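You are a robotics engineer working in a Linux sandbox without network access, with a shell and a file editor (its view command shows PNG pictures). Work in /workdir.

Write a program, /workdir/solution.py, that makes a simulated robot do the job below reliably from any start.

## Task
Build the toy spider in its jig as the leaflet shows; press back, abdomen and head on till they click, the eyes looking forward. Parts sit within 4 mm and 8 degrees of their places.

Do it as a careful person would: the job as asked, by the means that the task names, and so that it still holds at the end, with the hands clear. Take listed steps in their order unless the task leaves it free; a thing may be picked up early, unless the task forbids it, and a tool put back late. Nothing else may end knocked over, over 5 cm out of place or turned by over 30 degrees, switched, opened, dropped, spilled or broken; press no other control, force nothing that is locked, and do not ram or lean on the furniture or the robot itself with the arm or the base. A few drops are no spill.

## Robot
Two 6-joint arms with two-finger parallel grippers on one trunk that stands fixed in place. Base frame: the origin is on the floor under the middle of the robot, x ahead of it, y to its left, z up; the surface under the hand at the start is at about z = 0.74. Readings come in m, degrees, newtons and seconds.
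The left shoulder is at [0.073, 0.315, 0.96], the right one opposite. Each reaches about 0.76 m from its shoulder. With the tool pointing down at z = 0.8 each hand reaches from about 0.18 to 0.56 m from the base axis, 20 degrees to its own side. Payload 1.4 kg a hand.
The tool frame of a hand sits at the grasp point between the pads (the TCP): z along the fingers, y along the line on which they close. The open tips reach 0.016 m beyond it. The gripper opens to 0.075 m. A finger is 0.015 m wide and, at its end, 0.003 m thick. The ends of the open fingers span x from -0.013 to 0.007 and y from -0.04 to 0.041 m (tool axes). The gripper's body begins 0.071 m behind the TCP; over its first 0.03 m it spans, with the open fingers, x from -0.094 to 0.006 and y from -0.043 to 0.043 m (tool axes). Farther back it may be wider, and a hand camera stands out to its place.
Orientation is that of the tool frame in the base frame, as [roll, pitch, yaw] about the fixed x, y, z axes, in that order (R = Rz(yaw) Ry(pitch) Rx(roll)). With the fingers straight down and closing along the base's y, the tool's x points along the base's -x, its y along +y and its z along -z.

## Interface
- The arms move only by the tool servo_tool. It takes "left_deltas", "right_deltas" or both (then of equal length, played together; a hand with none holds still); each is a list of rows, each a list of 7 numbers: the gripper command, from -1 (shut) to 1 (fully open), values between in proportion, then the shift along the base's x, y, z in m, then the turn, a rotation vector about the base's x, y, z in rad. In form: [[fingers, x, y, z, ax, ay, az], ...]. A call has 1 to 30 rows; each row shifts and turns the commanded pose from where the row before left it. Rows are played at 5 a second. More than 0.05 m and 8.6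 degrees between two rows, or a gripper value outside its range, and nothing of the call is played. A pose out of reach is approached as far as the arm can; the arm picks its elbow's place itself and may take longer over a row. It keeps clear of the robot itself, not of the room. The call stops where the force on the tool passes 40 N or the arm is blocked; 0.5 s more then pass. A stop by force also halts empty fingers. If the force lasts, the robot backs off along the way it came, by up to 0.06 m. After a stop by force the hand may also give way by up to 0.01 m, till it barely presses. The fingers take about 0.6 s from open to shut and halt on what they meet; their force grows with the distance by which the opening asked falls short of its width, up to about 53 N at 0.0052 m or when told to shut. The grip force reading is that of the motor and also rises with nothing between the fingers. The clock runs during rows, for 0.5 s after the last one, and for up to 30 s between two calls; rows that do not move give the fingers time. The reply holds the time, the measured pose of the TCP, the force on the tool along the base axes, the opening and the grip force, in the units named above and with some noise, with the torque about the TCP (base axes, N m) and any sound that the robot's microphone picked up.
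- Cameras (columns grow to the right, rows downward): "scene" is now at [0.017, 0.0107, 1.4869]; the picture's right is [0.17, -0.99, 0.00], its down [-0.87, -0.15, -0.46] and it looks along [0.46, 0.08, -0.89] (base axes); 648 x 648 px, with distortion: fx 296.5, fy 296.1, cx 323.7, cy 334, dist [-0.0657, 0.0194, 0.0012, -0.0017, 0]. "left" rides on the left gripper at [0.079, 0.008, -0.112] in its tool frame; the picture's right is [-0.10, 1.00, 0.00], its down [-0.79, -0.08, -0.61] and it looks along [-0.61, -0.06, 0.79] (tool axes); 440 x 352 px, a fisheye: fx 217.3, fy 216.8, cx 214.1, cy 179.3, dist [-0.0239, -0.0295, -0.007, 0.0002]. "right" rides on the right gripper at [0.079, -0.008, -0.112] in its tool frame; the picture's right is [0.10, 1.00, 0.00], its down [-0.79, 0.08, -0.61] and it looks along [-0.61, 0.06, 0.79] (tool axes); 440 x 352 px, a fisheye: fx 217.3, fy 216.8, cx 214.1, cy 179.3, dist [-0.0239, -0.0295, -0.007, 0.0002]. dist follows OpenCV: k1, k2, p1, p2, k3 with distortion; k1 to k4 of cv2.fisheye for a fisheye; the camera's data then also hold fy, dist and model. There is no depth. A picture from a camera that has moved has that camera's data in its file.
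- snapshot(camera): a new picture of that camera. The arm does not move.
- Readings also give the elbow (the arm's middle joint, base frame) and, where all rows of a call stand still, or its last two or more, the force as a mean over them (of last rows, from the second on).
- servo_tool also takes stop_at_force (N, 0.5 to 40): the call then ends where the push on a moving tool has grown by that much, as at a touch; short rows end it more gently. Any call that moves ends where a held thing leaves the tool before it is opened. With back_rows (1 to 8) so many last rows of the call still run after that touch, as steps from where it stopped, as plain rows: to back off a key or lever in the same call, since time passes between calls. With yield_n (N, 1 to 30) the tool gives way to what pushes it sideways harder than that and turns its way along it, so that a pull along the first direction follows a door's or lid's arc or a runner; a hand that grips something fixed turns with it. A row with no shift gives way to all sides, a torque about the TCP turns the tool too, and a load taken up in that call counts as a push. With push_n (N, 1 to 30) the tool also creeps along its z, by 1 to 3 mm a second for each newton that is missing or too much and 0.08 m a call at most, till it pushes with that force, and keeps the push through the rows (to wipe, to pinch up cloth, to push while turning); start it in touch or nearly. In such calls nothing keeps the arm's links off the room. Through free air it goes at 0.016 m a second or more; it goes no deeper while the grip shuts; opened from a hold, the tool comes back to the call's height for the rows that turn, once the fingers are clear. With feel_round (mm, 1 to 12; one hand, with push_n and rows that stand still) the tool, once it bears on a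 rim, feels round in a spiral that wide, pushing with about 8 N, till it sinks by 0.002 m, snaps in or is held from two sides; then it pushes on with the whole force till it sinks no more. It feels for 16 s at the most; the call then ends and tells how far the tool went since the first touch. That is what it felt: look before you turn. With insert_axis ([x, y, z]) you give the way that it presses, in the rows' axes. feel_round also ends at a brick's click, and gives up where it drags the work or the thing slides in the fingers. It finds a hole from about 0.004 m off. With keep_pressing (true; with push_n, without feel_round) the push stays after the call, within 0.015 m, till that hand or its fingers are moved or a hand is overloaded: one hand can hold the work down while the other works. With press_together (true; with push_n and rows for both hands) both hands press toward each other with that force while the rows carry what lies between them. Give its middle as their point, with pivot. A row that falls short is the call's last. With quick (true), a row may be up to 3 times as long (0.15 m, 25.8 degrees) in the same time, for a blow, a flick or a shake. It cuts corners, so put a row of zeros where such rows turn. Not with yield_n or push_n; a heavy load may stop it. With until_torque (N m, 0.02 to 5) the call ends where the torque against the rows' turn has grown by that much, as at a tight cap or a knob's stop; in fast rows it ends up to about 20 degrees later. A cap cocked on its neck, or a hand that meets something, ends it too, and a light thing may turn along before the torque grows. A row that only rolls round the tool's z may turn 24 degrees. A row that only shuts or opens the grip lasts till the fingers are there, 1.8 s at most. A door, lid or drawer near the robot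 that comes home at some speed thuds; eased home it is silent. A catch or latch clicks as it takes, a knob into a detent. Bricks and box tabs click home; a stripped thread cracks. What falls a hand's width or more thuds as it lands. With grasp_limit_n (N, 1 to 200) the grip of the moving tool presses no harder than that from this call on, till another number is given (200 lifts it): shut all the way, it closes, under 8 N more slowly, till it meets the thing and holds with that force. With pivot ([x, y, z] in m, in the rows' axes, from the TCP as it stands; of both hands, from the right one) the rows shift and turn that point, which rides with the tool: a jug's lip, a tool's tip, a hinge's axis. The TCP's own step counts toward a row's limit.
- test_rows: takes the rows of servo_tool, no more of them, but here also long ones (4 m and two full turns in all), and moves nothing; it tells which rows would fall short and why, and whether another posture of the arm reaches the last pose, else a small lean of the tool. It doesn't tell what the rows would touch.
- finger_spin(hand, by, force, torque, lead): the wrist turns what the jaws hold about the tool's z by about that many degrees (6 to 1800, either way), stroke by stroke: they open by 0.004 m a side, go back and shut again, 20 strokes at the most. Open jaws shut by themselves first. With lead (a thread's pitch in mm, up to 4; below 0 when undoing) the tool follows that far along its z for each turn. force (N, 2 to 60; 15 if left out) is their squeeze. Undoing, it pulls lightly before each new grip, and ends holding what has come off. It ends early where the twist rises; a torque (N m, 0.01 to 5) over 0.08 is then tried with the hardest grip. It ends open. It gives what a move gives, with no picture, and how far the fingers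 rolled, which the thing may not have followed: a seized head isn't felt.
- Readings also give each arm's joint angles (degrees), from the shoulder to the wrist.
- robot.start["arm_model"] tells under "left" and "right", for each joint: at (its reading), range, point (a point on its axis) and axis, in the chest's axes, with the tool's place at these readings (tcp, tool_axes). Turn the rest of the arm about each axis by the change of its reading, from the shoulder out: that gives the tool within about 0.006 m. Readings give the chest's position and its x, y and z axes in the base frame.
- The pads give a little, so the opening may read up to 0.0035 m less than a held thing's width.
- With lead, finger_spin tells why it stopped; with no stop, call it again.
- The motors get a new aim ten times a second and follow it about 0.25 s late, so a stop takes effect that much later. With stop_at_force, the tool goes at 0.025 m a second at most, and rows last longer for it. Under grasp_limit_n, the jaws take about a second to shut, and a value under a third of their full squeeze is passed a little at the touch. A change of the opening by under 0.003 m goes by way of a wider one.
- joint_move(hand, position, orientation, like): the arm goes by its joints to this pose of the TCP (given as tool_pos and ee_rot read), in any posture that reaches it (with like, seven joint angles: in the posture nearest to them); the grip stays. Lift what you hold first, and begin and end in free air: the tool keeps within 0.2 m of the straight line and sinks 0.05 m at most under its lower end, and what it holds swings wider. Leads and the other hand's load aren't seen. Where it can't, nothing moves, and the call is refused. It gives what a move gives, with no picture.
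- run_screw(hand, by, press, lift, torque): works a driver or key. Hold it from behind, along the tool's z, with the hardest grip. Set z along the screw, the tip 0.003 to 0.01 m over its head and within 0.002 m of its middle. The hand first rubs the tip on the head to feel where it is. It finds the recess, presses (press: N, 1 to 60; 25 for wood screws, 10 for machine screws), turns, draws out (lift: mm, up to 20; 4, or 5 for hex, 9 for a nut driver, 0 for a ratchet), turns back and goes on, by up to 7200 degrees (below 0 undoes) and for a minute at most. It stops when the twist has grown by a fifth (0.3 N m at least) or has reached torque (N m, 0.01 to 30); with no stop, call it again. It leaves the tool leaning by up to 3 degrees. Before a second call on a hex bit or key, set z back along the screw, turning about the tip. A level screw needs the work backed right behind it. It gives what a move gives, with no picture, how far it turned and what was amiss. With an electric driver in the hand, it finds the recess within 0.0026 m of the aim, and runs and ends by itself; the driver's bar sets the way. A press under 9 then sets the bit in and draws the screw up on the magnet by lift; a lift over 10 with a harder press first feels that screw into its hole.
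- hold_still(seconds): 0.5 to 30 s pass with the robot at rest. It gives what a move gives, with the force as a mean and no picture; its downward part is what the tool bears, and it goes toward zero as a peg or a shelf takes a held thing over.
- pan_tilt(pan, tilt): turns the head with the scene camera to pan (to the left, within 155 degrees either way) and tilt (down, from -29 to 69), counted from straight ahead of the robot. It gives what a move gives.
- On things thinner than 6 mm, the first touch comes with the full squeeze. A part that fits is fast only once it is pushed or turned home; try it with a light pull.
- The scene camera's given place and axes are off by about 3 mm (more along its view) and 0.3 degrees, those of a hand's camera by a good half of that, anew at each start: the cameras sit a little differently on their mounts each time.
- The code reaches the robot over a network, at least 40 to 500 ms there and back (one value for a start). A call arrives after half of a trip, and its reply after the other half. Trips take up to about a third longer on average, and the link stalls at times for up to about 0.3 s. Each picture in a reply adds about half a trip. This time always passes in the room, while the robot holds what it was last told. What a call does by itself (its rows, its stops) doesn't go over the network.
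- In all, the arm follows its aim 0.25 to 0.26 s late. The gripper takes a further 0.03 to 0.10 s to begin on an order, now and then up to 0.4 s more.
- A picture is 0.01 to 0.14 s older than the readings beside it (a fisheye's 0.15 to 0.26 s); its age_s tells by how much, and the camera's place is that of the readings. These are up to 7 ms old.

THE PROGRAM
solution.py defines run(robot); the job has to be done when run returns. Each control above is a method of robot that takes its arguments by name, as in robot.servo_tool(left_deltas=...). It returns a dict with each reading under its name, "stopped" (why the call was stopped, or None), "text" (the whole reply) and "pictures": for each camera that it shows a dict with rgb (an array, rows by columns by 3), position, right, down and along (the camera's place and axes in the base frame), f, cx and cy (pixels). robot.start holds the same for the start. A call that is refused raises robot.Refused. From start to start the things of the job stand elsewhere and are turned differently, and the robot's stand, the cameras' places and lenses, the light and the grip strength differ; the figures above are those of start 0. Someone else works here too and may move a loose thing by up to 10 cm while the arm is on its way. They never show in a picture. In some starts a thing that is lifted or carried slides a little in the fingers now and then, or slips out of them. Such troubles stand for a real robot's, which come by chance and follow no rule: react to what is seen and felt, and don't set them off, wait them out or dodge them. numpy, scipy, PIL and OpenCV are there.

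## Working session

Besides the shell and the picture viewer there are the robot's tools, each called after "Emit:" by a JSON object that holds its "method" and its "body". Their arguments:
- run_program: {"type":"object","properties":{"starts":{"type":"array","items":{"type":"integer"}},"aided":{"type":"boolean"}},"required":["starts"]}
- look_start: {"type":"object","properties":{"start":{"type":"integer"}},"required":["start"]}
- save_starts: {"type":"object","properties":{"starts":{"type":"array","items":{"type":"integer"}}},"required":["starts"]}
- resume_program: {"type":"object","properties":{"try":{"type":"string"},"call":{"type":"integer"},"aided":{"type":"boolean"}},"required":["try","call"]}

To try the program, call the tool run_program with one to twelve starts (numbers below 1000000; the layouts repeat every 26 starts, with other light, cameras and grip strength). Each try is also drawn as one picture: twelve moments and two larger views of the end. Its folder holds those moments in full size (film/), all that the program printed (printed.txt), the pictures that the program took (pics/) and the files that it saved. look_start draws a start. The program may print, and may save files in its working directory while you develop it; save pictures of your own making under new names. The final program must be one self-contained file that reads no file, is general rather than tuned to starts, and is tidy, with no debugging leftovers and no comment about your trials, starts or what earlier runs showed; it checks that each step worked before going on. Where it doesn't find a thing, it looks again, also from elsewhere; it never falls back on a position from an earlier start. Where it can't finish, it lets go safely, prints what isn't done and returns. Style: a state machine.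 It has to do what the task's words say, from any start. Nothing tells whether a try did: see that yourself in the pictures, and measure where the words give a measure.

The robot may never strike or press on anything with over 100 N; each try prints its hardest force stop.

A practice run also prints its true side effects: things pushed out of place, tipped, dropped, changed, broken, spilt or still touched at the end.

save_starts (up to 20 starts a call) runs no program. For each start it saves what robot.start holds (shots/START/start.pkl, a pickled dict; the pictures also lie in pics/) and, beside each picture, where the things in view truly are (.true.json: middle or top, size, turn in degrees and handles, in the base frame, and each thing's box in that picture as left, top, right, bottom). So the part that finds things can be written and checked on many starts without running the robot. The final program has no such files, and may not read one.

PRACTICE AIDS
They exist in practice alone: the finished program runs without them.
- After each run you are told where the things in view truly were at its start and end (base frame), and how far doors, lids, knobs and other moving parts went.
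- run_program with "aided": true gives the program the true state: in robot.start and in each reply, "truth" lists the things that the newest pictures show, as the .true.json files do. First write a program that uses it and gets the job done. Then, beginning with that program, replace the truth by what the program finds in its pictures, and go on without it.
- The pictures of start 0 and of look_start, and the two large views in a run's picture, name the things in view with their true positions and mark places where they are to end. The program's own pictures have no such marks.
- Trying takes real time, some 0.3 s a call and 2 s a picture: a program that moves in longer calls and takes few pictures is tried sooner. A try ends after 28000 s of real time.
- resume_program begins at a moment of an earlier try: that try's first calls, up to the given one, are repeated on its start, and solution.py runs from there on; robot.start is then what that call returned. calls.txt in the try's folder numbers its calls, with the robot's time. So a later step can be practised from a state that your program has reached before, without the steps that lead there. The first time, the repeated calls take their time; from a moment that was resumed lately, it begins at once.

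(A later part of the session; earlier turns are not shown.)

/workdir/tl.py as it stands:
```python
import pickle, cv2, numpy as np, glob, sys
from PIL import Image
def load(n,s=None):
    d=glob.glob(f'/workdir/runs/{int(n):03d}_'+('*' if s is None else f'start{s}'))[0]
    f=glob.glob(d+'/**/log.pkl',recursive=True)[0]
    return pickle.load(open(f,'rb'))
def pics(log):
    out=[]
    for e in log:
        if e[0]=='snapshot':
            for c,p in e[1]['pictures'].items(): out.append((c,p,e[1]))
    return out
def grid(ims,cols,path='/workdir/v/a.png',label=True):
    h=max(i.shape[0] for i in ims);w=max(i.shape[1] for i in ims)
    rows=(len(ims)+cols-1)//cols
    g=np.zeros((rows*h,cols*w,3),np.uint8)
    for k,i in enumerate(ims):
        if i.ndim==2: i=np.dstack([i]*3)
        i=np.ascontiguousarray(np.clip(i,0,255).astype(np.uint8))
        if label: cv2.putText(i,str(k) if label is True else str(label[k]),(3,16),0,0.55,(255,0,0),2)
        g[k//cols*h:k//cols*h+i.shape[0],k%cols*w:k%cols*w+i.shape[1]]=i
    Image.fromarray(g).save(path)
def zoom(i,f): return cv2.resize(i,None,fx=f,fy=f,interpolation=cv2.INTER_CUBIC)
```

```bash
cd /workdir; cat runs/008_start9/notes.txt | grep -v settle | cut -c1-190 | head -190
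```

```text
c3 p0 found belly [72.4 14. ]
c3 p0 found rack [61.4 61.4 56.1 55.3 36.7 36.7 35.8 35.7 17.8 17.8 17.3 17.  15.6 15.6 15.1 14.8]
c3 p0 found rack [56.1 55.3 35.8 35.7 19.1 17.3 17.  16.3 15.1 14.8 14.7 14.5 14.2 13.8 11.8 11.5]
c3 p0 found abdomen [64.3 35.5 31.8 30.8 30.  29.3 25.7 22.3]
c3 p0 found back [95.5 57.8 54.9 47.5 45.6 44.2 38.7 38. ]
c3 p0 found head [87.  87.  86.3 86.  85.5 62.6 58.6 57.5]
c3 p0 belly [505.   5. 762.] 0.00 None
c3 p0 jig [505.   5. 740.] 0.00 None
c3 p0 rack [533. 294. 745.] 86.00 None
c3 p0 short leg [463.6 291.3 797.8] 86.00 TRUE d[ 0.2  2.1 -0.4] z0.775 yaw 87.0 tilt 0
c3 p0 short leg [509.5 288.1 797.8] 86.00 TRUE d[ 0.3  3.4 -0.4] z0.775 yaw 87.0 tilt 0
c3 p0 long leg [555.9 292.1 801.7] 86.00 TRUE d[-0.1  3.7 -0.4] z0.777 yaw 87.0 tilt 0
c3 p0 long leg [601.8 288.9 801.7] 86.00 TRUE d[-0.   4.9 -0.4] z0.777 yaw 87.0 tilt 0
c3 p0 rack [ 523. -303.  745.] -86.00 None
c3 p0 long leg [ 591.8 -297.9  801.7] -86.00 TRUE d[ 1.   0.1 -0.4] z0.777 yaw -86.0 tilt 0
c3 p0 long leg [ 545.9 -301.1  801.7] -86.00 TRUE d[ 0.9 -0.7 -0.4] z0.777 yaw -86.0 tilt 0
c3 p0 short leg [ 499.5 -297.1  797.8] -86.00 TRUE d[ 0.3 -0.4 -0.4] z0.775 yaw -86.0 tilt 0
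c3 p0 short leg [ 453.6 -300.3  797.8] -86.00 TRUE d[ 0.2 -1.1 -0.4] z0.775 yaw -86.0 tilt 0
c3 p0 abdomen [ 357. -143.  763.] 2.00 TRUE d[ 0.  -1.   0.1] z0.764 yaw 3.0 tilt 0
c3 p0 back [541.  165.  748.5] -2.00 TRUE d[0. 1. 0.] z0.752 yaw 172.0 tilt 0
c3 p0 head [ 512. -196.  756.] 4.00 TRUE d[-1.3 -1.  -0.5] z0.756 yaw 91.0 tilt 0
c5 p1 mount [1.1 0.9 3.  0.  0.1 0. ]
c7 p2 mount [-0.  -0.2 -0.6 -0.   0.   0. ]
c9 p3 jig 0.97 0.96 [ 2.6  3.1 -5.6  1.4  0.8 -3.4] belly [ 0.4 -0.8  0.1]
c9 p3 ===== left 75 flat 10.00
c12 p4 loose 0.98 0.84 [-0.1  0.   2.2 -0.8 -0.5 -0. ] part [ 0.8  2.8  2.5 -0.6  0.1  0.5] [-1.2  0.1  2.5  0.   0.6 -0.2]
c14 p5 loose 0.97 0.77 [-0.   0.   0.8 -0.1 -0.1  0. ] part [-0.  -0.   0.3 -0.1 -0.3 -0.4] [-1.2  0.2  2.8 -0.3  0.7 -0.6]
c14 p5 pre-grasp error [ 0.  -0.4 -0.4 -0.3 -0.5 -0.5]
c15 p5 at grasp [-0.  -0.6 -1.4 -0.1 -0.  -0.1] [-0.6 -1.4  1.4]
c16 p5 closed 11.00 [-0.3 -0.6  2.7]
c18 p6 held 0.91 [-0.   0.4  1.1  1.1 -0.2  0.6] 11.00
c18 p6 TRUE d[-1.2  0.  -4.8] z0.792 yaw 87.0 tilt 1
c20 p7 held 0.94 [ 2.3 -0.4 -3.7 -0.6 -1.8 -0. ] 11.00
c20 p7 jig 0.93 0.86 [ 1.5 -1.7 -1.9  0.9  0.8  0.2] belly [ 0.7 -1.  -0.1]
c24 p8 held 0.91 [ 0.6 -0.3 -0.6  0.5 -0.7  0.9] 11.00
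c24 p8 jig 0.97 0.77 [ 0.6  0.5  0.4 -0.2 -0.3 -0.1] belly [ 0.5 -0.3 -0.5]
c24 p8 HOVER error [ 1.7 -1.8 -0.6  0.  -0.7  1.4] TRUE d[-0.3  1.  -0.4] z0.789 yaw 75.0 tilt 2
c28 p9 held 0.94 [ 0.3 -0.2 -1.6 -1.1  0.4 -0.7] 11.00
c28 p9 jig 0.97 0.80 [-0.   0.3  0.   0.  -0.   0.1] belly [ 0.5 -0.2 -0.4]
c28 p9 HOVER error [-0.1  0.3 -2.  -1.   0.3 -1.2] TRUE d[-0.9 -0.2  1.5] z0.789 yaw 73.0 tilt 2
c29 p9 down 9 [-0.  -1.1  8.8 -0.5  0.2 -0.3] F [-5.9  1.8  0.6]
c30 p9 down 5 [-0.4 -0.   6.7 -0.4  0.3 -0.3] F [0.  0.5 3.2]
c31 p9 down 0 [-0.3  0.6  0.9 -0.2  0.3 -0.2] F [ 1.2 -0.3  1.3]
c32 p10 held 0.93 [-0.5 -0.   0.4 -0.4  1.   0.1] 11.00
c32 p10 jig 0.96 0.77 [ 1.   0.8 -0.1 -0.1  0.   0.1] belly [ 0.5 -0.7 -0.1]
c32 p10 seen [ 0.3 -0.3  1.2 -0.6  1.3  0. ] F [ 1.2 -0.3  1.3]
c35 p11 RESULT TRUE d[-1.  -0.1 -0.2] z0.775 yaw 75.0 tilt 0
c35 p11 ===== left 105 rim 25.00
c37 p12 loose 0.97 0.91 [-0.1  0.1 -0.1 -0.2 -0.6 -0. ] part [-1.2 -0.7  0.   0.1 -0.4  0.6] [-0.   0.2  0.  -0.4 -0.1  0.3]
c40 p13 loose 0.97 0.90 [-0.1 -0.   0.1  0.2 -0.1  0. ] part [-1.2  0.1 -0.1 -0.1 -0.2  0.1] [-0.   0.2 -0.  -0.6 -0.   0.4]
c40 p13 pre-grasp error [-0.8 -0.3 -0.4 -0.3 -0.   0.1]
c41 p13 at grasp [ 0.  -0.2 -0.2 -0.2  0.1  0.1] [ 0.  -0.3  1.4]
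c42 p13 closed 13.30 [-0.4 -0.6  2.9]
c44 p14 held 0.91 [ 0.2 -0.1  0.1  0.2  0.3  0.1] 13.30
c44 p14 TRUE d[ 0.9 -0.4 -0.1] z0.792 yaw 87.0 tilt 0
c46 p15 held 0.90 [-0.  -0.1  0.2  0.2 -0.1  0.9] 13.30
c46 p15 jig 0.91 0.90 [-4.5  0.1 -0.3  0.5  0.2  0.1] belly [ 0.3 -0.7  0.1]
c50 p16 held 0.93 [-0.   0.1 -0.3  0.1  0.4 -1.2] 13.30
c50 p16 jig 0.94 0.81 [ 2.6 -1.   0.1 -0.   0.2 -0. ] belly [ 0.5 -0.5  0.1]
c50 p16 HOVER error [-2.4 -2.2 -0.8  0.2  0.3 -1.3] TRUE d[-1.9  0.6  0.4] z0.789 yaw 104.0 tilt 0
c54 p17 held 0.93 [ 0.1 -0.9 -0.3 -0.3 -0.   0.6] 13.30
c54 p17 jig 0.96 0.87 [-0.1 -0.2 -0.1  0.   0.  -0.1] belly [ 0.5 -0.6  0.1]
c54 p17 HOVER error [ 0.5 -1.8  0.5 -0.3 -0.   0.9] TRUE d[-2.2  0.5  0.9] z0.791 yaw 106.0 tilt 0
c58 p18 held 0.95 [-0.2  0.4  0.3 -0.1  0.4 -0.3] 13.30
c58 p18 jig 0.95 0.83 [ 0.3  0.6  0.1 -0.  -0.   0. ] belly [ 0.5 -0.5 -0. ]
c58 p18 HOVER error [-1.5  0.7  1.9 -0.2  0.6 -0.1] TRUE d[-2.   0.5  0.8] z0.792 yaw 105.0 tilt 0
c62 p19 held 0.96 [-0.  -0.2 -0.1  0.  -0.1  0.2] 13.30
c62 p19 jig 0.94 0.88 [-0.6 -0.9 -0.2  0.  -0.1 -0.1] belly [ 0.4 -0.7  0.1]
c62 p19 HOVER error [-0.9  0.2  1.  -0.1 -0.2  0.2] TRUE d[-2.1  0.5  0.2] z0.791 yaw 105.0 tilt 0
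c63 p19 down 9 [-1.   0.2 10.   0.2  0.1 -0.1] F [-0.1 -0.6  1.4]
c64 p19 down 5 [-0.1  0.2  6.2  0.1  0.  -0.1] F [-0.1  0.1  1.2]
c65 p19 down 0 [-0.1 -0.4 -0.2  0.2 -0.  -0.1] F [-3.9  2.9  1.2]
c66 p20 held 0.88 [-0.2  0.8  0.3  0.8  0.  -0.2] 13.30
c66 p20 jig 0.96 0.80 [ 0.6  0.5  0.1 -0.1  0.1  0.1] belly [ 0.1 -0.5  0.1]
c66 p20 seen [-0.  -0.3  0.2  1.1  0.  -0.3] F [-3.9  2.9  1.2]
c69 p21 RESULT TRUE d[-1.2  1.4 -0.1] z0.775 yaw 105.0 tilt 0
c69 p21 ===== left 45 shin 25.00
c71 p22 loose 0.96 0.94 [-0.3  0.5  3.5 -0.7 -1.2 -0.1] part [-0.3 -4.9  0.3  0.7 -0.  -0.3] [ 1.7  0.5  0.3  0.  -0.7  0. ]
c74 p23 loose 0.85 0.93 [ 0.1 -0.2 -0.4  0.1 -0.1  0. ] part [-0.4  1.   0.3 -0.7 -0.   0.2] [ 1.6  0.2  0.6 -0.1  0.   0.2]
c74 p23 pre-grasp error [-0.8  2.5 -0.5 -1.  -0.1  0.1]
c76 p24 loose 0.82 0.95 [-0.  -0.   0.1  0.  -0.1  0. ] part [ 0.  -0.   0.2 -0.1 -0.  -0. ] [ 1.5  0.2  0.8 -0.1  0.1  0.3]
c76 p24 pre-grasp error [0.  0.4 0.6 0.1 0.1 0.3]
c77 p24 at grasp [-0.1  0.6 -0.3  0.1  0.   0.2] [-3.5 -0.6  1.7]
c78 p24 closed 5.00 [-1.8 -0.7  1.3]
c80 p25 held 0.95 [-0.  -0.3  1.3 -0.1  0.9 -0.9] 5.00
c80 p25 TRUE d[ 2.4  3.6 -1.8] z0.794 yaw 86.0 tilt 1
c82 p26 held 0.96 [-0.1 -0.  -0.3  0.1 -0.2 -0. ] 5.00
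c82 p26 jig 0.95 0.90 [-4.5  1.3 -2.1  0.4 -0.2  0.1] belly [-1.3 -0.4 -0. ]
c86 p27 held 0.81 [ 0.6  0.5 -0.9  0.7 -1.  -0.2] 5.00
c86 p27 jig 0.94 0.79 [ 2.4 -1.  -0.7  0.   0.3 -0.2] belly [-1.1 -0.4  0.4]
c86 p27 HOVER error [ 2.  -2.2  0.6  0.4 -0.8 -0.9] TRUE d[1.4 0.2 0.1] z0.793 yaw 45.0 tilt 1
c90 p28 held 0.83 [ 0.1 -0.3 -0.3 -0.  -0.3  0.2] 5.00
c90 p28 jig 0.93 0.78 [ 0.5 -0.2  0.4  0.1 -0.1 -0. ] belly [-1.  -0.5  0.6]
c90 p28 HOVER error [ 0.8 -0.4  0.6 -0.3 -0.5  0.1] TRUE d[ 1.1 -0.1  0.3] z0.793 yaw 46.0 tilt 0
c94 p29 held 0.84 [ 0.3  0.2 -0.4  0.3 -0.5 -0.1] 5.00
c94 p29 jig 0.95 0.77 [-0.1  0.1 -0.1  0.  -0.   0.1] belly [-1.1 -0.4  0.5]
c94 p29 HOVER error [ 1.   0.2 -0.  -0.  -0.3  0.2] TRUE d[1.4 0.3 0.1] z0.792 yaw 46.0 tilt 0
c98 p30 held 0.84 [-0.2 -0.1  0.3 -0.1  0.3 -0. ] 5.00
c98 p30 jig 0.94 0.75 [-0.1  0.2 -0.3 -0.   0.1 -0.1] belly [-1.1 -0.5  0.5]
c98 p30 HOVER error [-0.2  0.8 -1.7  0.   0.3  0. ] TRUE d[ 1.2 -0.2  0.3] z0.79 yaw 46.0 tilt 1
c99 p30 down 9 [-0.8  0.2 10.3  0.   0.3 -0.1] F [-4.5  0.8  0.7]
c100 p30 down 5 [-0.3  0.2  5.2  0.   0.3 -0.1] F [-3.8  0.8  1.4]
c101 p30 down 0 [-0.4 -0.2  0.7  0.   0.3 -0.1] F [-4.1  1.1  1. ]
c102 p31 held 0.86 [-0.1 -0.2  0.5 -0.2  0.5  0.1] 5.00
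c102 p31 jig 0.95 0.71 [ 0.5  0.7  0.3  0.  -0.1  0.2] belly [-0.9 -0.5  0.4]
c102 p31 seen [ 0.4 -0.5  1.4 -0.2  0.8  0.1] F [-4.1  1.1  1. ]
c105 p32 RESULT TRUE d[ 1.6  0.3 -0.2] z0.777 yaw 45.0 tilt 0
c105 p32 ===== left 135 shin 15.00
c107 p33 loose 0.96 0.88 [-0.   0.3  2.4 -0.5 -0.3 -0.1] part [ 1.9  1.   0.2  0.6 -0.1  0.2] [ 1.6 -0.   0.2 -0.1 -0.6  0.3]
c110 p34 loose 0.95 0.94 [ 0.  -0.1 -0.8  0.1  0.2 -0. ] part [-0.4  2.5  0.4 -0.5  0.4 -0.3] [ 1.7  0.6  0.6  0.3 -0.1 -0.2]
c110 p34 pre-grasp error [-0.3  2.7 -0.2 -0.4  0.2 -0.2]
c113 p35 loose 0.94 0.89 [ 0.1 -0.2  0.  -0.   0.   0. ] part [ 0.2 -0.8  0.2 -0.5 -0.3  0.2] [ 1.3  0.3  0.8 -0.   0.5 -0.1]
c113 p35 pre-grasp error [-0.4 -0.6 -0.8 -0.5 -0.4  0.1]
c115 p36 loose 0.93 0.93 [-0.  -0.3 -0.1  0.  -0.1  0. ] part [ 0.1 -0.4  0.2 -0.   0.  -0. ] [ 1.4  0.4  0.9  0.   0.5 -0.1]
c115 p36 pre-grasp error [-0.1 -0.1 -0.2 -0.2  0.3  0.1]
c116 p36 at grasp [ 1.  -0.2 -0.4  0.   0.   0. ] [-4.6 -0.5  0.2]
c117 p36 closed 5.00 [1.4 0.5 1.8]
c119 p37 held 0.94 [ 0.1 -0.8  1.8 -1.4  1.   0.6] 5.00
c119 p37 TRUE d[-1.3  3.3 -2.5] z0.793 yaw 87.0 tilt 1
c121 p38 held 0.78 [1.5 0.2 0.6 0.  0.1 0.1] 5.00
c121 p38 jig 0.96 0.89 [ 4.4 -6.4  3.1  1.1 -0.6  0.1] belly [-0.3 -1.4 -0.1]
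c125 p39 held 0.91 [ 0.3  0.1 -2.7  0.1 -2.7  0. ] 5.00
c125 p39 jig 0.94 0.88 [ 0.4  1.   1.1  0.1  0.1 -0. ] belly [-0.2 -1.4 -0.3]
c125 p39 HOVER error [ 1.8 -1.3 -1.3  0.3 -2.7  0.2] TRUE d[ 1.2  0.1 -1.5] z0.791 yaw 135.0 tilt 1
c129 p40 held 0.89 [ 0.2 -0.5 -0.6 -0.  -0.6  0.4] 5.00
c129 p40 jig 0.93 0.90 [ 0.7  0.1 -0.1 -0.1 -0.1 -0.1] belly [-0.2 -1.3 -0.4]
c129 p40 HOVER error [-0.2 -0.9 -0.5  0.1 -0.4  0.5] TRUE d[ 1.   0.1 -0.5] z0.791 yaw 134.0 tilt 2
c131 p41 held 0.87 [ 0.6  0.1 -0.2  0.1 -0.5  0.1] 5.00
c131 p41 jig 0.94 0.92 [-0.2 -0.2 -0.1  0.   0.   0. ] belly [-0.2 -1.2 -0.3]
c131 p41 HOVER error [ 0.5  0.3 -0.5 -0.  -0.5  0.1] TRUE d[ 1.2 -0.7 -1.6] z0.79 yaw 134.0 tilt 2
c135 p42 held 0.86 [ 0.3 -0.2 -0.2 -0.  -0.3  0.2] 5.00
c135 p42 jig 0.93 0.92 [-0.  -0.1  0.1 -0.   0.1 -0.1] belly [-0.3 -1.4 -0.4]
c135 p42 HOVER error [ 0.8  0.3 -0.1  0.1 -0.3  0.3] TRUE d[ 1.6 -0.8 -0.8] z0.791 yaw 134.0 tilt 3
c136 p42 down 9 [-0.5 -0.4  9.8 -0.1  0.   0. ] F [-2.   0.7  3.2]
c137 p42 down 5 [-4.1 -0.3  9.2 -0.3  0.8 -0. ] F [-2.5  1.9  5.9]
c138 p43 held 0.85 [-0.5  0.5  0.3  0.2  0.6 -0.4] 5.00
c138 p43 jig 0.91 0.91 [ 0.7  0.8  0.7 -0.  -0.1  0.1] belly [ 0.1 -1.3 -0.3]
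c138 p43 seen [-4.5 -1.  10.4 -0.2  1.5 -0.4] F [-2.5  1.9  5.9]
c139 p43 head pan, tilt: [-3.9, 66.3] t: 309.0
c139 p43 felt [-1.8 -1.9 10.6 -2.1  7.6  0.8] F [-1.6  2.   8.5]
c140 p44 held 0.77 [ 2.   5.9 -1.8  5.5 -2.6 -3.1] 5.00
c140 p44 jig 0.93 0.83 [ 1.5 -0.7  1.9 -0.1 -0.4  0.1] belly [ 0.2 -1.3 -0.3]
c140 p44 seen [-1.9  3.1 10.6  2.9  5.3 -2.6] F [-1.6  2.   8.5]
c143 p45 RESULT TRUE d[  1.8   0.3 -21.2] z0.756 yaw 104.0 tilt 98
c146 p46 mount [-1.4  1.3 -0.5 -0.1 -0.   0.1]
c148 p47 mount [ 0.1 -0.3 -0.1 -0.   0.   0. ]
c150 p48 jig 0.95 0.93 [-1.8  5.4 -0.1  1.6 -1.8 -0.2] belly [ 1.1 -0.1 -0.2]
c150 p48 ===== right 75 flat 30.00
c152 p49 loose 0.97 0.81 [-0.3 -0.1  2.2 -0.2 -1.   0.1] part [-1.   3.7  1.9  1.3  0.7  1.7] [-1.  -0.8  1.9 -0.6  1.3  1. ]
c155 p50 loose 0.96 0.68 [-0.   0.   0.  -0.4  0.1  0. ] part [ 0.4 -1.4 -1.6  0.1  0.2  0.6] [-1.2 -0.7  0.3 -0.8  1.5  1.7]
c155 p50 pre-grasp error [ 1.1 -1.8 -2.4  0.7 -0.1  0.6]
c158 p51 loose 0.96 0.81 [-0.  -0.2  0.1  0.4 -0.1 -0. ] part [ 0.   0.2  0.4 -0.5 -0.1 -0.4] [-0.7 -0.8  0.7 -0.8  1.   1.2]
c158 p51 pre-grasp error [ 0.3  0.6  1.  -0.6  0.  -0.3]
c161 p52 loose 0.97 0.64 [-0.1  0.2 -0.3 -0.6 -0.1  0. ] part [ 0.4  0.4  1.5  1.3  0.6 -0.9] [-2.  -0.6  2.3 -1.2  2.4  0.4]
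c161 p52 pre-grasp error [-0.3 -0.6  0.9  1.8  0.8 -0.9]
c162 p52 at grasp [-0.5  0.4  0.7  0.4  0.3 -0.1] [-4.1  2.   0.9]
c163 p52 closed 11.00 [-3.5  1.6  0.7]
c165 p53 held 0.82 [ 2.   0.7 -0.4 -0.7 -3.7 -1.1] 11.00
c165 p53 TRUE d[ 0.  -2.9 -2.6] z0.793 yaw -85.0 tilt 1
c167 p54 held 0.89 [-0.5  0.1  0.3  0.5  0.8  0.2] 11.00
c167 p54 jig 0.94 0.80 [-4.6 -1.8 -4.3  0.1  1.  -0.1] belly [ 0.4 -0.1  0.1]
c171 p55 held 0.95 [ 0.3  0.1 -0.3  0.1 -0.6 -0.3] 11.00
c171 p55 jig 0.95 0.90 [-0.7  0.4  1.1 -0.1  0.3  0. ] belly [0.5 0.1 0. ]
c171 p55 HOVER error [-0.1 -0.3  1.2  0.  -0.7 -0.1] TRUE d[-0.2 -2.1 -2.2] z0.789 yaw -74.0 tilt 1
c173 p55 head pan, tilt: [-3.9, 66.3] t: 398.8
c173 p55 felt [-3.4  2.6  4.2  0.1  6.8 -0.2] F [-1.2 -0.2  7.7]
c174 p56 held 0.74 [ 2.7 -0.8 -0.4  3.3 -3.5  3. ] 11.00
c174 p56 jig 0.95 0.84 [-2.2  1.   2.3  0.7  0.1  0.2] belly [0.7 0.2 0.1]
c174 p56 seen [-2.8 -0.1  6.2  3.6  4.   2.7] F [-1.2 -0.2  7.7]
c177 p57 RESULT TRUE d[ 0.4 -0.8 -0.1] z0.775 yaw -74.0 tilt 0
c177 p57 ===== right 105 rim 30.00
c179 p58 loose 0.95 0.93 [-0.6 -0.2  1.5  1.  -0.9  0. ] part [-3.2  1.   0.4  0.5 -0.3 -0.7] [ 0.6 -0.2  0.4  0.4  0.5 -0.4]
c182 p59 loose 0.97 0.96 [-0.  -0.   0.5 -0.3 -0.1 -0. ] part [-3.  -3.2 -0.6  0.1 -2.1  0.4] [ 0.8 -0.1 -0.2  2.4  0.5 -0.2]
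c182 p59 pre-grasp error [ 2.3  0.9 -1.9  1.3 -1.5  0. ]
c185 p60 loose 0.97 0.91 [-0.   0.   0.3  0.1  0.   0. ] part [ 0.2  0.   0.6  0.3 -0.4 -0.3] [ 0.7 -0.1  0.3  2.9  0.7 -0.5]
c185 p60 pre-grasp error [-0.3  1.4 -0.  -0.  -0.5 -0.4]
c187 p61 loose 0.96 0.96 [ 0.  0. -0. -0. -0. -0.] part [-0.4  0.   0.  -0.1 -0.3  0.2] [ 0.7 -0.5  0.4  3.2  0.6 -0.3]
c187 p61 pre-grasp error [-0.6 -0.2  0.7 -0.1  0.1  0.1]
c188 p61 at grasp [-1.5 -0.4  0.2  0.   0.1  0.1] [0.8 0.1 1.2]
c189 p61 closed 13.40 [-3.   0.3  3.3]
c191 p62 held 0.89 [ 0.   0.7 -0.1  0.7  0.3 -0.1] 13.30
c191 p62 TRUE d[ 2.3 -3.6 -0.9] z0.793 yaw -85.0 tilt 3
c193 p63 held 0.95 [ 0.  -0.1 -0.2 -0.6 -0.6 -0.3] 13.30
c193 p63 jig 0.94 0.85 [ 2.7  0.3 -2.8 -1.4 -0.3  0.1] belly [ 1.2  0.3 -0.1]
c197 p64 held 0.93 [-0.  -0.1  0.3  0.1  0.5  0.1] 13.30
c197 p64 jig 0.90 0.84 [-0.7 -0.5  0.8 -0.  -0.  -0.2] belly [ 1.1  0.3 -0.3]
c197 p64 HOVER error [ 2.7 -1.7  2.   0.1  0.5  0.1] TRUE d[-1.2 -1.6 -0.3] z0.791 yaw -105.0 tilt 1
c201 p65 held 0.94 [-0.1 -0.4  0.3 -0.1  0.3  0.4] 13.30
c201 p65 jig 0.88 0.79 [ 0.2 -0.4 -0.2  0.1  0.   0.2] belly [1.1 0.1 0.1]
c201 p65 HOVER error [ 0.  -0.6 -0.9 -0.1  0.1  0.3] TRUE d[-0.7 -1.7 -0.7] z0.788 yaw -105.0 tilt 1
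```

View /workdir/runs/008_start9/film.png

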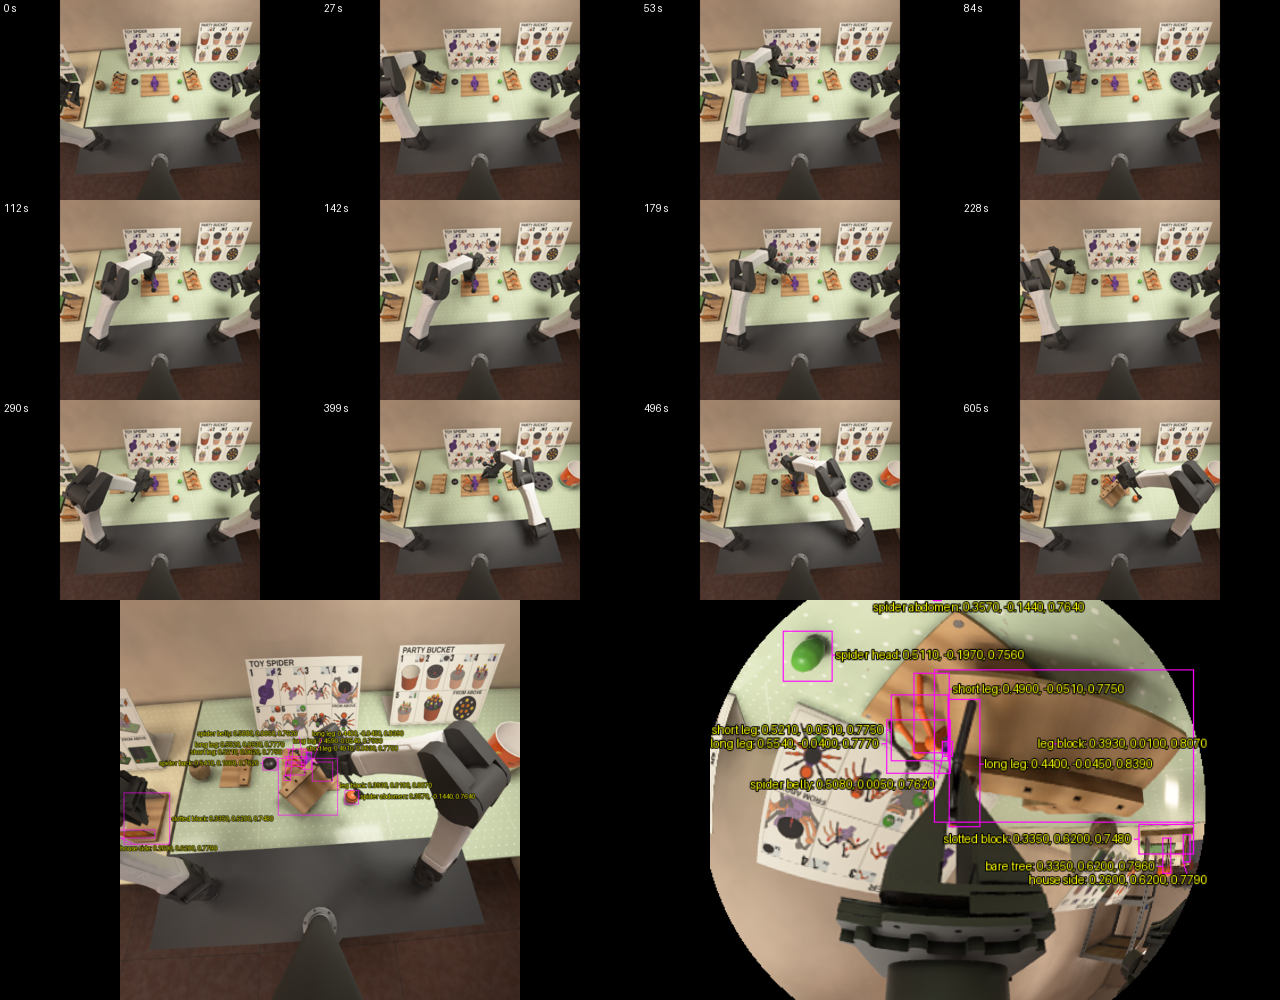

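```bash
cd /workdir && cat runs/008_start9/notes.txt | grep -v settle | cut -c1-170 | tail -n +191 | grep -v -E " jig " | head -42; grep settle runs/008_start9/notes.txt | sed -n 9,36p; python3 -c "
from tl import *
L=load(8)
for i in (139,173): print([l for l in L[i][1]['text'].split('\n') if not l.startswith(('left_','right_','chest'))], [k for k in L[i][1] if k not in L[i-2][1]])
print(L[138][1]['text'][:400])"
```

```text
c205 p66 held 0.94 [-0.1 -0.1  0.2  0.2  0.1 -0.1] 13.30
c205 p66 HOVER error [ 0.5 -0.  -0.   0.2 -0.   0.1] TRUE d[-0.9 -1.7 -0.7] z0.789 yaw -105.0 tilt 0
c209 p67 held 0.93 [-0.1 -0.1  0.1  0.2  0.1  0. ] 13.30
c209 p67 HOVER error [ 1.   0.4 -0.3  0.3  0.1 -0.2] TRUE d[-0.9 -1.9 -1.3] z0.788 yaw -105.0 tilt 0
c211 p67 head pan, tilt: [-3.9, 66.3] t: 493.8
c211 p67 felt [ 0.1  1.1 -0.8  0.5 -1.1  0.9] F [-1.7  0.8  7.7]
c212 p68 held 0.92 [-0.1  0.1 -0.7 -1.6 -0.4 -0.9] 13.30
c212 p68 seen [-0.5  1.1 -0.1 -0.9 -1.5  0. ] F [-1.7  0.8  7.7]
c215 p69 RESULT TRUE d[-2.1 -0.9 -0.2] z0.775 yaw -107.0 tilt 0
c215 p69 ===== right 45 shin 30.00
c218 p70 loose 0.93 0.95 [-0.  -0.5  0.8  1.   0.2  0.1] part [ 2.1 -4.1 -0.8 -1.1 -0.2 -0.1] [ 0.5  0.5 -0.8  0.1 -1.1 -0.2]
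c221 p71 loose 0.89 0.95 [-0.  -0.1  1.6  0.   0.  -0. ] part [0.  0.7 1.4 1.2 2.8 1.1] [ 0.9  0.9  0.7 -2.5  0.3  0.7]
c221 p71 pre-grasp error [-5.7 -2.4 -3.  -0.2  1.5  1. ]
c224 p72 loose 0.91 0.94 [-0.  -0.  -0.1  0.1 -0.   0. ] part [-0.   0.1  0.   0.4 -2.8 -0.2] [0.9 0.8 0.7 0.3 0.4 0.6]
c224 p72 pre-grasp error [-1.6 -0.7 -1.1  0.4 -2.5 -0.2]
c227 p73 loose 0.93 0.96 [ 0.   0.1  0.4 -0.1  0.1 -0. ] part [-0.  -0.2 -0.2 -0.2  0.3 -0.1] [ 0.9  0.9  0.5 -0.   0.3  0.5]
c227 p73 pre-grasp error [ 0.6 -0.1  0.1 -0.1 -0.1 -0. ]
c228 p73 at grasp [-0.1 -0.8 -1.1 -0.1 -0.  -0.2] [-3.3  1.   0.6]
c229 p73 closed 4.90 [-0.2 -0.3  0.9]
c231 p74 held 0.96 [-1.8  0.2  0.7 -1.1  0.4  1.4] 4.90
c231 p74 TRUE d[ 0.8 -0.2 -0.7] z0.795 yaw -83.0 tilt 1
c233 p75 held 0.88 [-0.5  0.2 -0.2  0.1 -0.1  0.1] 4.90
c237 p76 held 0.85 [ 0.5 -0.5 -0.4 -0.9 -0.4  0.1] 4.90
c237 p76 HOVER error [ 0.3 -0.2  0.8 -0.6 -0.3  0.5] TRUE d[ 1.3 -1.2  0.3] z0.793 yaw -45.0 tilt 1
c239 p76 head pan, tilt: [-3.9, 66.3] t: 569.0
c239 p76 felt [ 1.5  1.1 -2.8  6.8  1.   0.5] F [-0.5  0.   7.7]
c240 p77 held 0.78 [ 0.4 -3.7  0.4 -3.1 -0.2  1.7] 4.90
c240 p77 seen [ 0.3 -0.4  1.   4.4  0.8  2.7] F [-0.5  0.   7.7]
c243 p78 RESULT TRUE d[ 2.7  1.  -0.2] z0.777 yaw -42.0 tilt 0
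c243 p78 ===== right 135 shin 20.00
c245 p79 loose 0.96 0.97 [ 0.2  0.4 -1.8 -0.   0.2 -0.1] part [-1.1  6.   0.9  0.5  0.1  0.5] [ 0.9  0.6  0.9 -0.1  0.5 -0.3]
c248 p80 loose 0.95 0.97 [-0.1  0.2 -0.  -0.1  0.2  0. ] part [ 0.5 -2.6 -0.2 -0.1  0.2 -0.1] [ 0.8  0.4  0.7 -0.3  0.5 -0.2]
c248 p80 pre-grasp error [ 4.8  0.1  0.6  0.2 -0.8 -0.3]
c251 p81 loose 0.95 0.96 [-0.   0.1  0.1 -0.   0.   0. ] part [ 0.1 -0.2  0.   0.  -0.   0. ] [ 0.8  0.3  0.7 -0.3  0.5 -0.1]
c251 p81 pre-grasp error [ 1.4 -0.4 -0.7 -0.2 -0.2  0.3]
c253 p82 loose 0.96 0.97 [-0.  -0.   0.1  0.1 -0.   0. ] part [-0.   0.2 -0.1 -0.1  0.   0.1] [ 0.8  0.2  0.6 -0.3  0.4 -0. ]
c253 p82 pre-grasp error [ 0.4  0.5 -0.3 -0.1 -0.   0.2]
c254 p82 at grasp [-1.5 -0.2 -0.6 -0.1  0.4 -0.2] [-7.   2.7  0.6]
c255 p82 closed 4.90 [-6.1  1.4  0.9]
c257 p83 held 0.80 [-0.6  0.5  0.5 -1.5  0.3  1.7] 4.90
c257 p83 TRUE d[ 0.8 -4.  -2.4] z0.791 yaw -83.0 tilt 2
c259 p84 held 0.59 [-1.   2.3  1.2  2.   1.4 -1.1] 4.90
c39 p12 settle [ 0.5 -0.6 -0.2  0.1  0.1  0. ]
c47 p15 settle [-0.1  0.2  1.5 -0.1  0.1 -0.1]
c48 p15 settle [ 0.9  0.7 -1.1 -0.1 -0.1 -0. ]
c49 p15 settle [-0.7  0.5  0.6 -0.1  0.1  0.1]
c51 p16 settle [ 0.1 -0.9  0.9  0.1  0.2 -0. ]
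c52 p16 settle [ 0.5  0.2  0.2  0.  -0.3  0.3]
c53 p16 settle [-0.6 -0.7 -0.9  0.   0.1 -0.4]
c55 p17 settle [ 0.5  0.1  1.1 -0.   0.   0.2]
c56 p17 settle [-0.6 -0.1  0.6  0.   0.1  0. ]
c57 p17 settle [ 0.4  1.6 -1.4  0.1  0.1  0.1]
c59 p18 settle [-0.6 -0.2 -0.3 -0.3 -0.  -0.3]
c60 p18 settle [ 0.4 -1.3  2.3  0.1 -0.1  0.2]
c61 p18 settle [-0.2  0.5 -1.3 -0.1  0.  -0.2]
c72 p22 settle [ 1.  -0.1  0.1  0.3  0.1  0.3]
c73 p22 settle [ 0.1  0.9 -0.5 -0.2 -0.1 -0.1]
c75 p23 settle [-0.   0.3  0.5  0.2  0.1  0.3]
c83 p26 settle [-0.6  0.6 -0.9 -0.2  0.2 -0.4]
c84 p26 settle [-0.  -0.9  1.3 -0.1 -0.2  0.1]
c85 p26 settle [-0.6 -0.  -2.   0.4  0.4 -0. ]
c87 p27 settle [ 0.9 -0.1  0.1 -0.3 -0.2 -0.2]
c88 p27 settle [-0.1  0.4  1.   0.1  0.   0.1]
c89 p27 settle [ 0.2 -0.5 -0.7  0.1  0.3 -0. ]
c91 p28 settle [-0.1 -0.4  0.  -0.1 -0.1  0.1]
c92 p28 settle [ 0.2  0.2  0.7 -0.1 -0.1 -0. ]
c93 p28 settle [-0.2 -0.7 -0.3  0.3  0.1 -0.1]
c95 p29 settle [ 1.1  0.6 -1.1 -0.2 -0.1  0.1]
c96 p29 settle [-0.8 -0.2  0.  -0.1  0.  -0. ]
c97 p29 settle [ 0.3 -0.3  1.7 -0.1 -0.1 -0.1]
['t: 309.0', "left joints allow a turn about the tool's z of: [120.0, -120.0]", 'the left tool went since the first touch: [-0.0034, 0.0018, -0.0053]', 'head pan, tilt: [-3.9, 66.3]'] ['the left tool went since the first touch']
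['t: 398.8', "right joints allow a turn about the tool's z of: [30.0, -10.0]", 'the right tool went since the first touch: [-0.0001, 0.0005, -0.001]', 'head pan, tilt: [-3.9, 66.3]'] ['t', 'left_tool_pos', 'left_ee_rot', 'left_force', 'left_mean force', 'left_moment', 'left_width', 'left_grasp_force', 'left_joint angles', 'left_elbow', 'right_tool_pos', 'right_ee_rot', 'right_force', 'right_mean force', 'right_moment', 'right_width', 'right_grasp_force', 'right_joint angles', 'right_elbow', "right joints allow a turn about the tool's z of", 'the right tool went since the first touch', 'chest position', 'chest axes', 'head pan, tilt']
taken
```

```bash
cd /workdir && cat > show.py <<'E'
"""show.py run start pic[,pic..] [zoom [w h [cx cy]]] [raw]"""
from tl import *
raw='raw' in sys.argv;a=[x for x in sys.argv if x!='raw']
n,s=int(a[1]),int(a[2]);idx=[int(x) for x in a[3].split(',')];f=float(a[4]) if len(a)>4 else 1.5
L=load(n,s);P=pics(L);TR=pickle.load(open(f'/workdir/runs/{n:03d}_start{s}/traces.pkl','rb'));ims=[]
for i in idx:
    rgb=P[i][1]['rgb'];im=zoom((255*(rgb/255.)**.75).astype(np.uint8),f)
    for uv,ok in ({t[1]:t[2:] for t in TR if t[0]==i%len(P)}.values() if not raw else []):
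        for p,k in zip(uv,ok): cv2.circle(im,tuple(np.round((p+.5)*f-.5).astype(int)),int(f>2.5),(0,255,255) if k else (255,0,0),-1)
    if len(a)>6:
        w,h=int(a[5]),int(a[6]);cx,cy=(int(a[7]),int(a[8])) if len(a)>8 else (214,140)
        im=im[max(0,int((cy-h/2)*f)):int((cy+h/2)*f),max(0,int((cx-w/2)*f)):int((cx+w/2)*f)]
    ims.append(im)
grid(ims,max(1,min(len(ims),int(1700//ims[0].shape[1]))),label=idx)
E
python3 show.py 8 9 9,19,30,42 4 200 150
```

```text
(no output)
```

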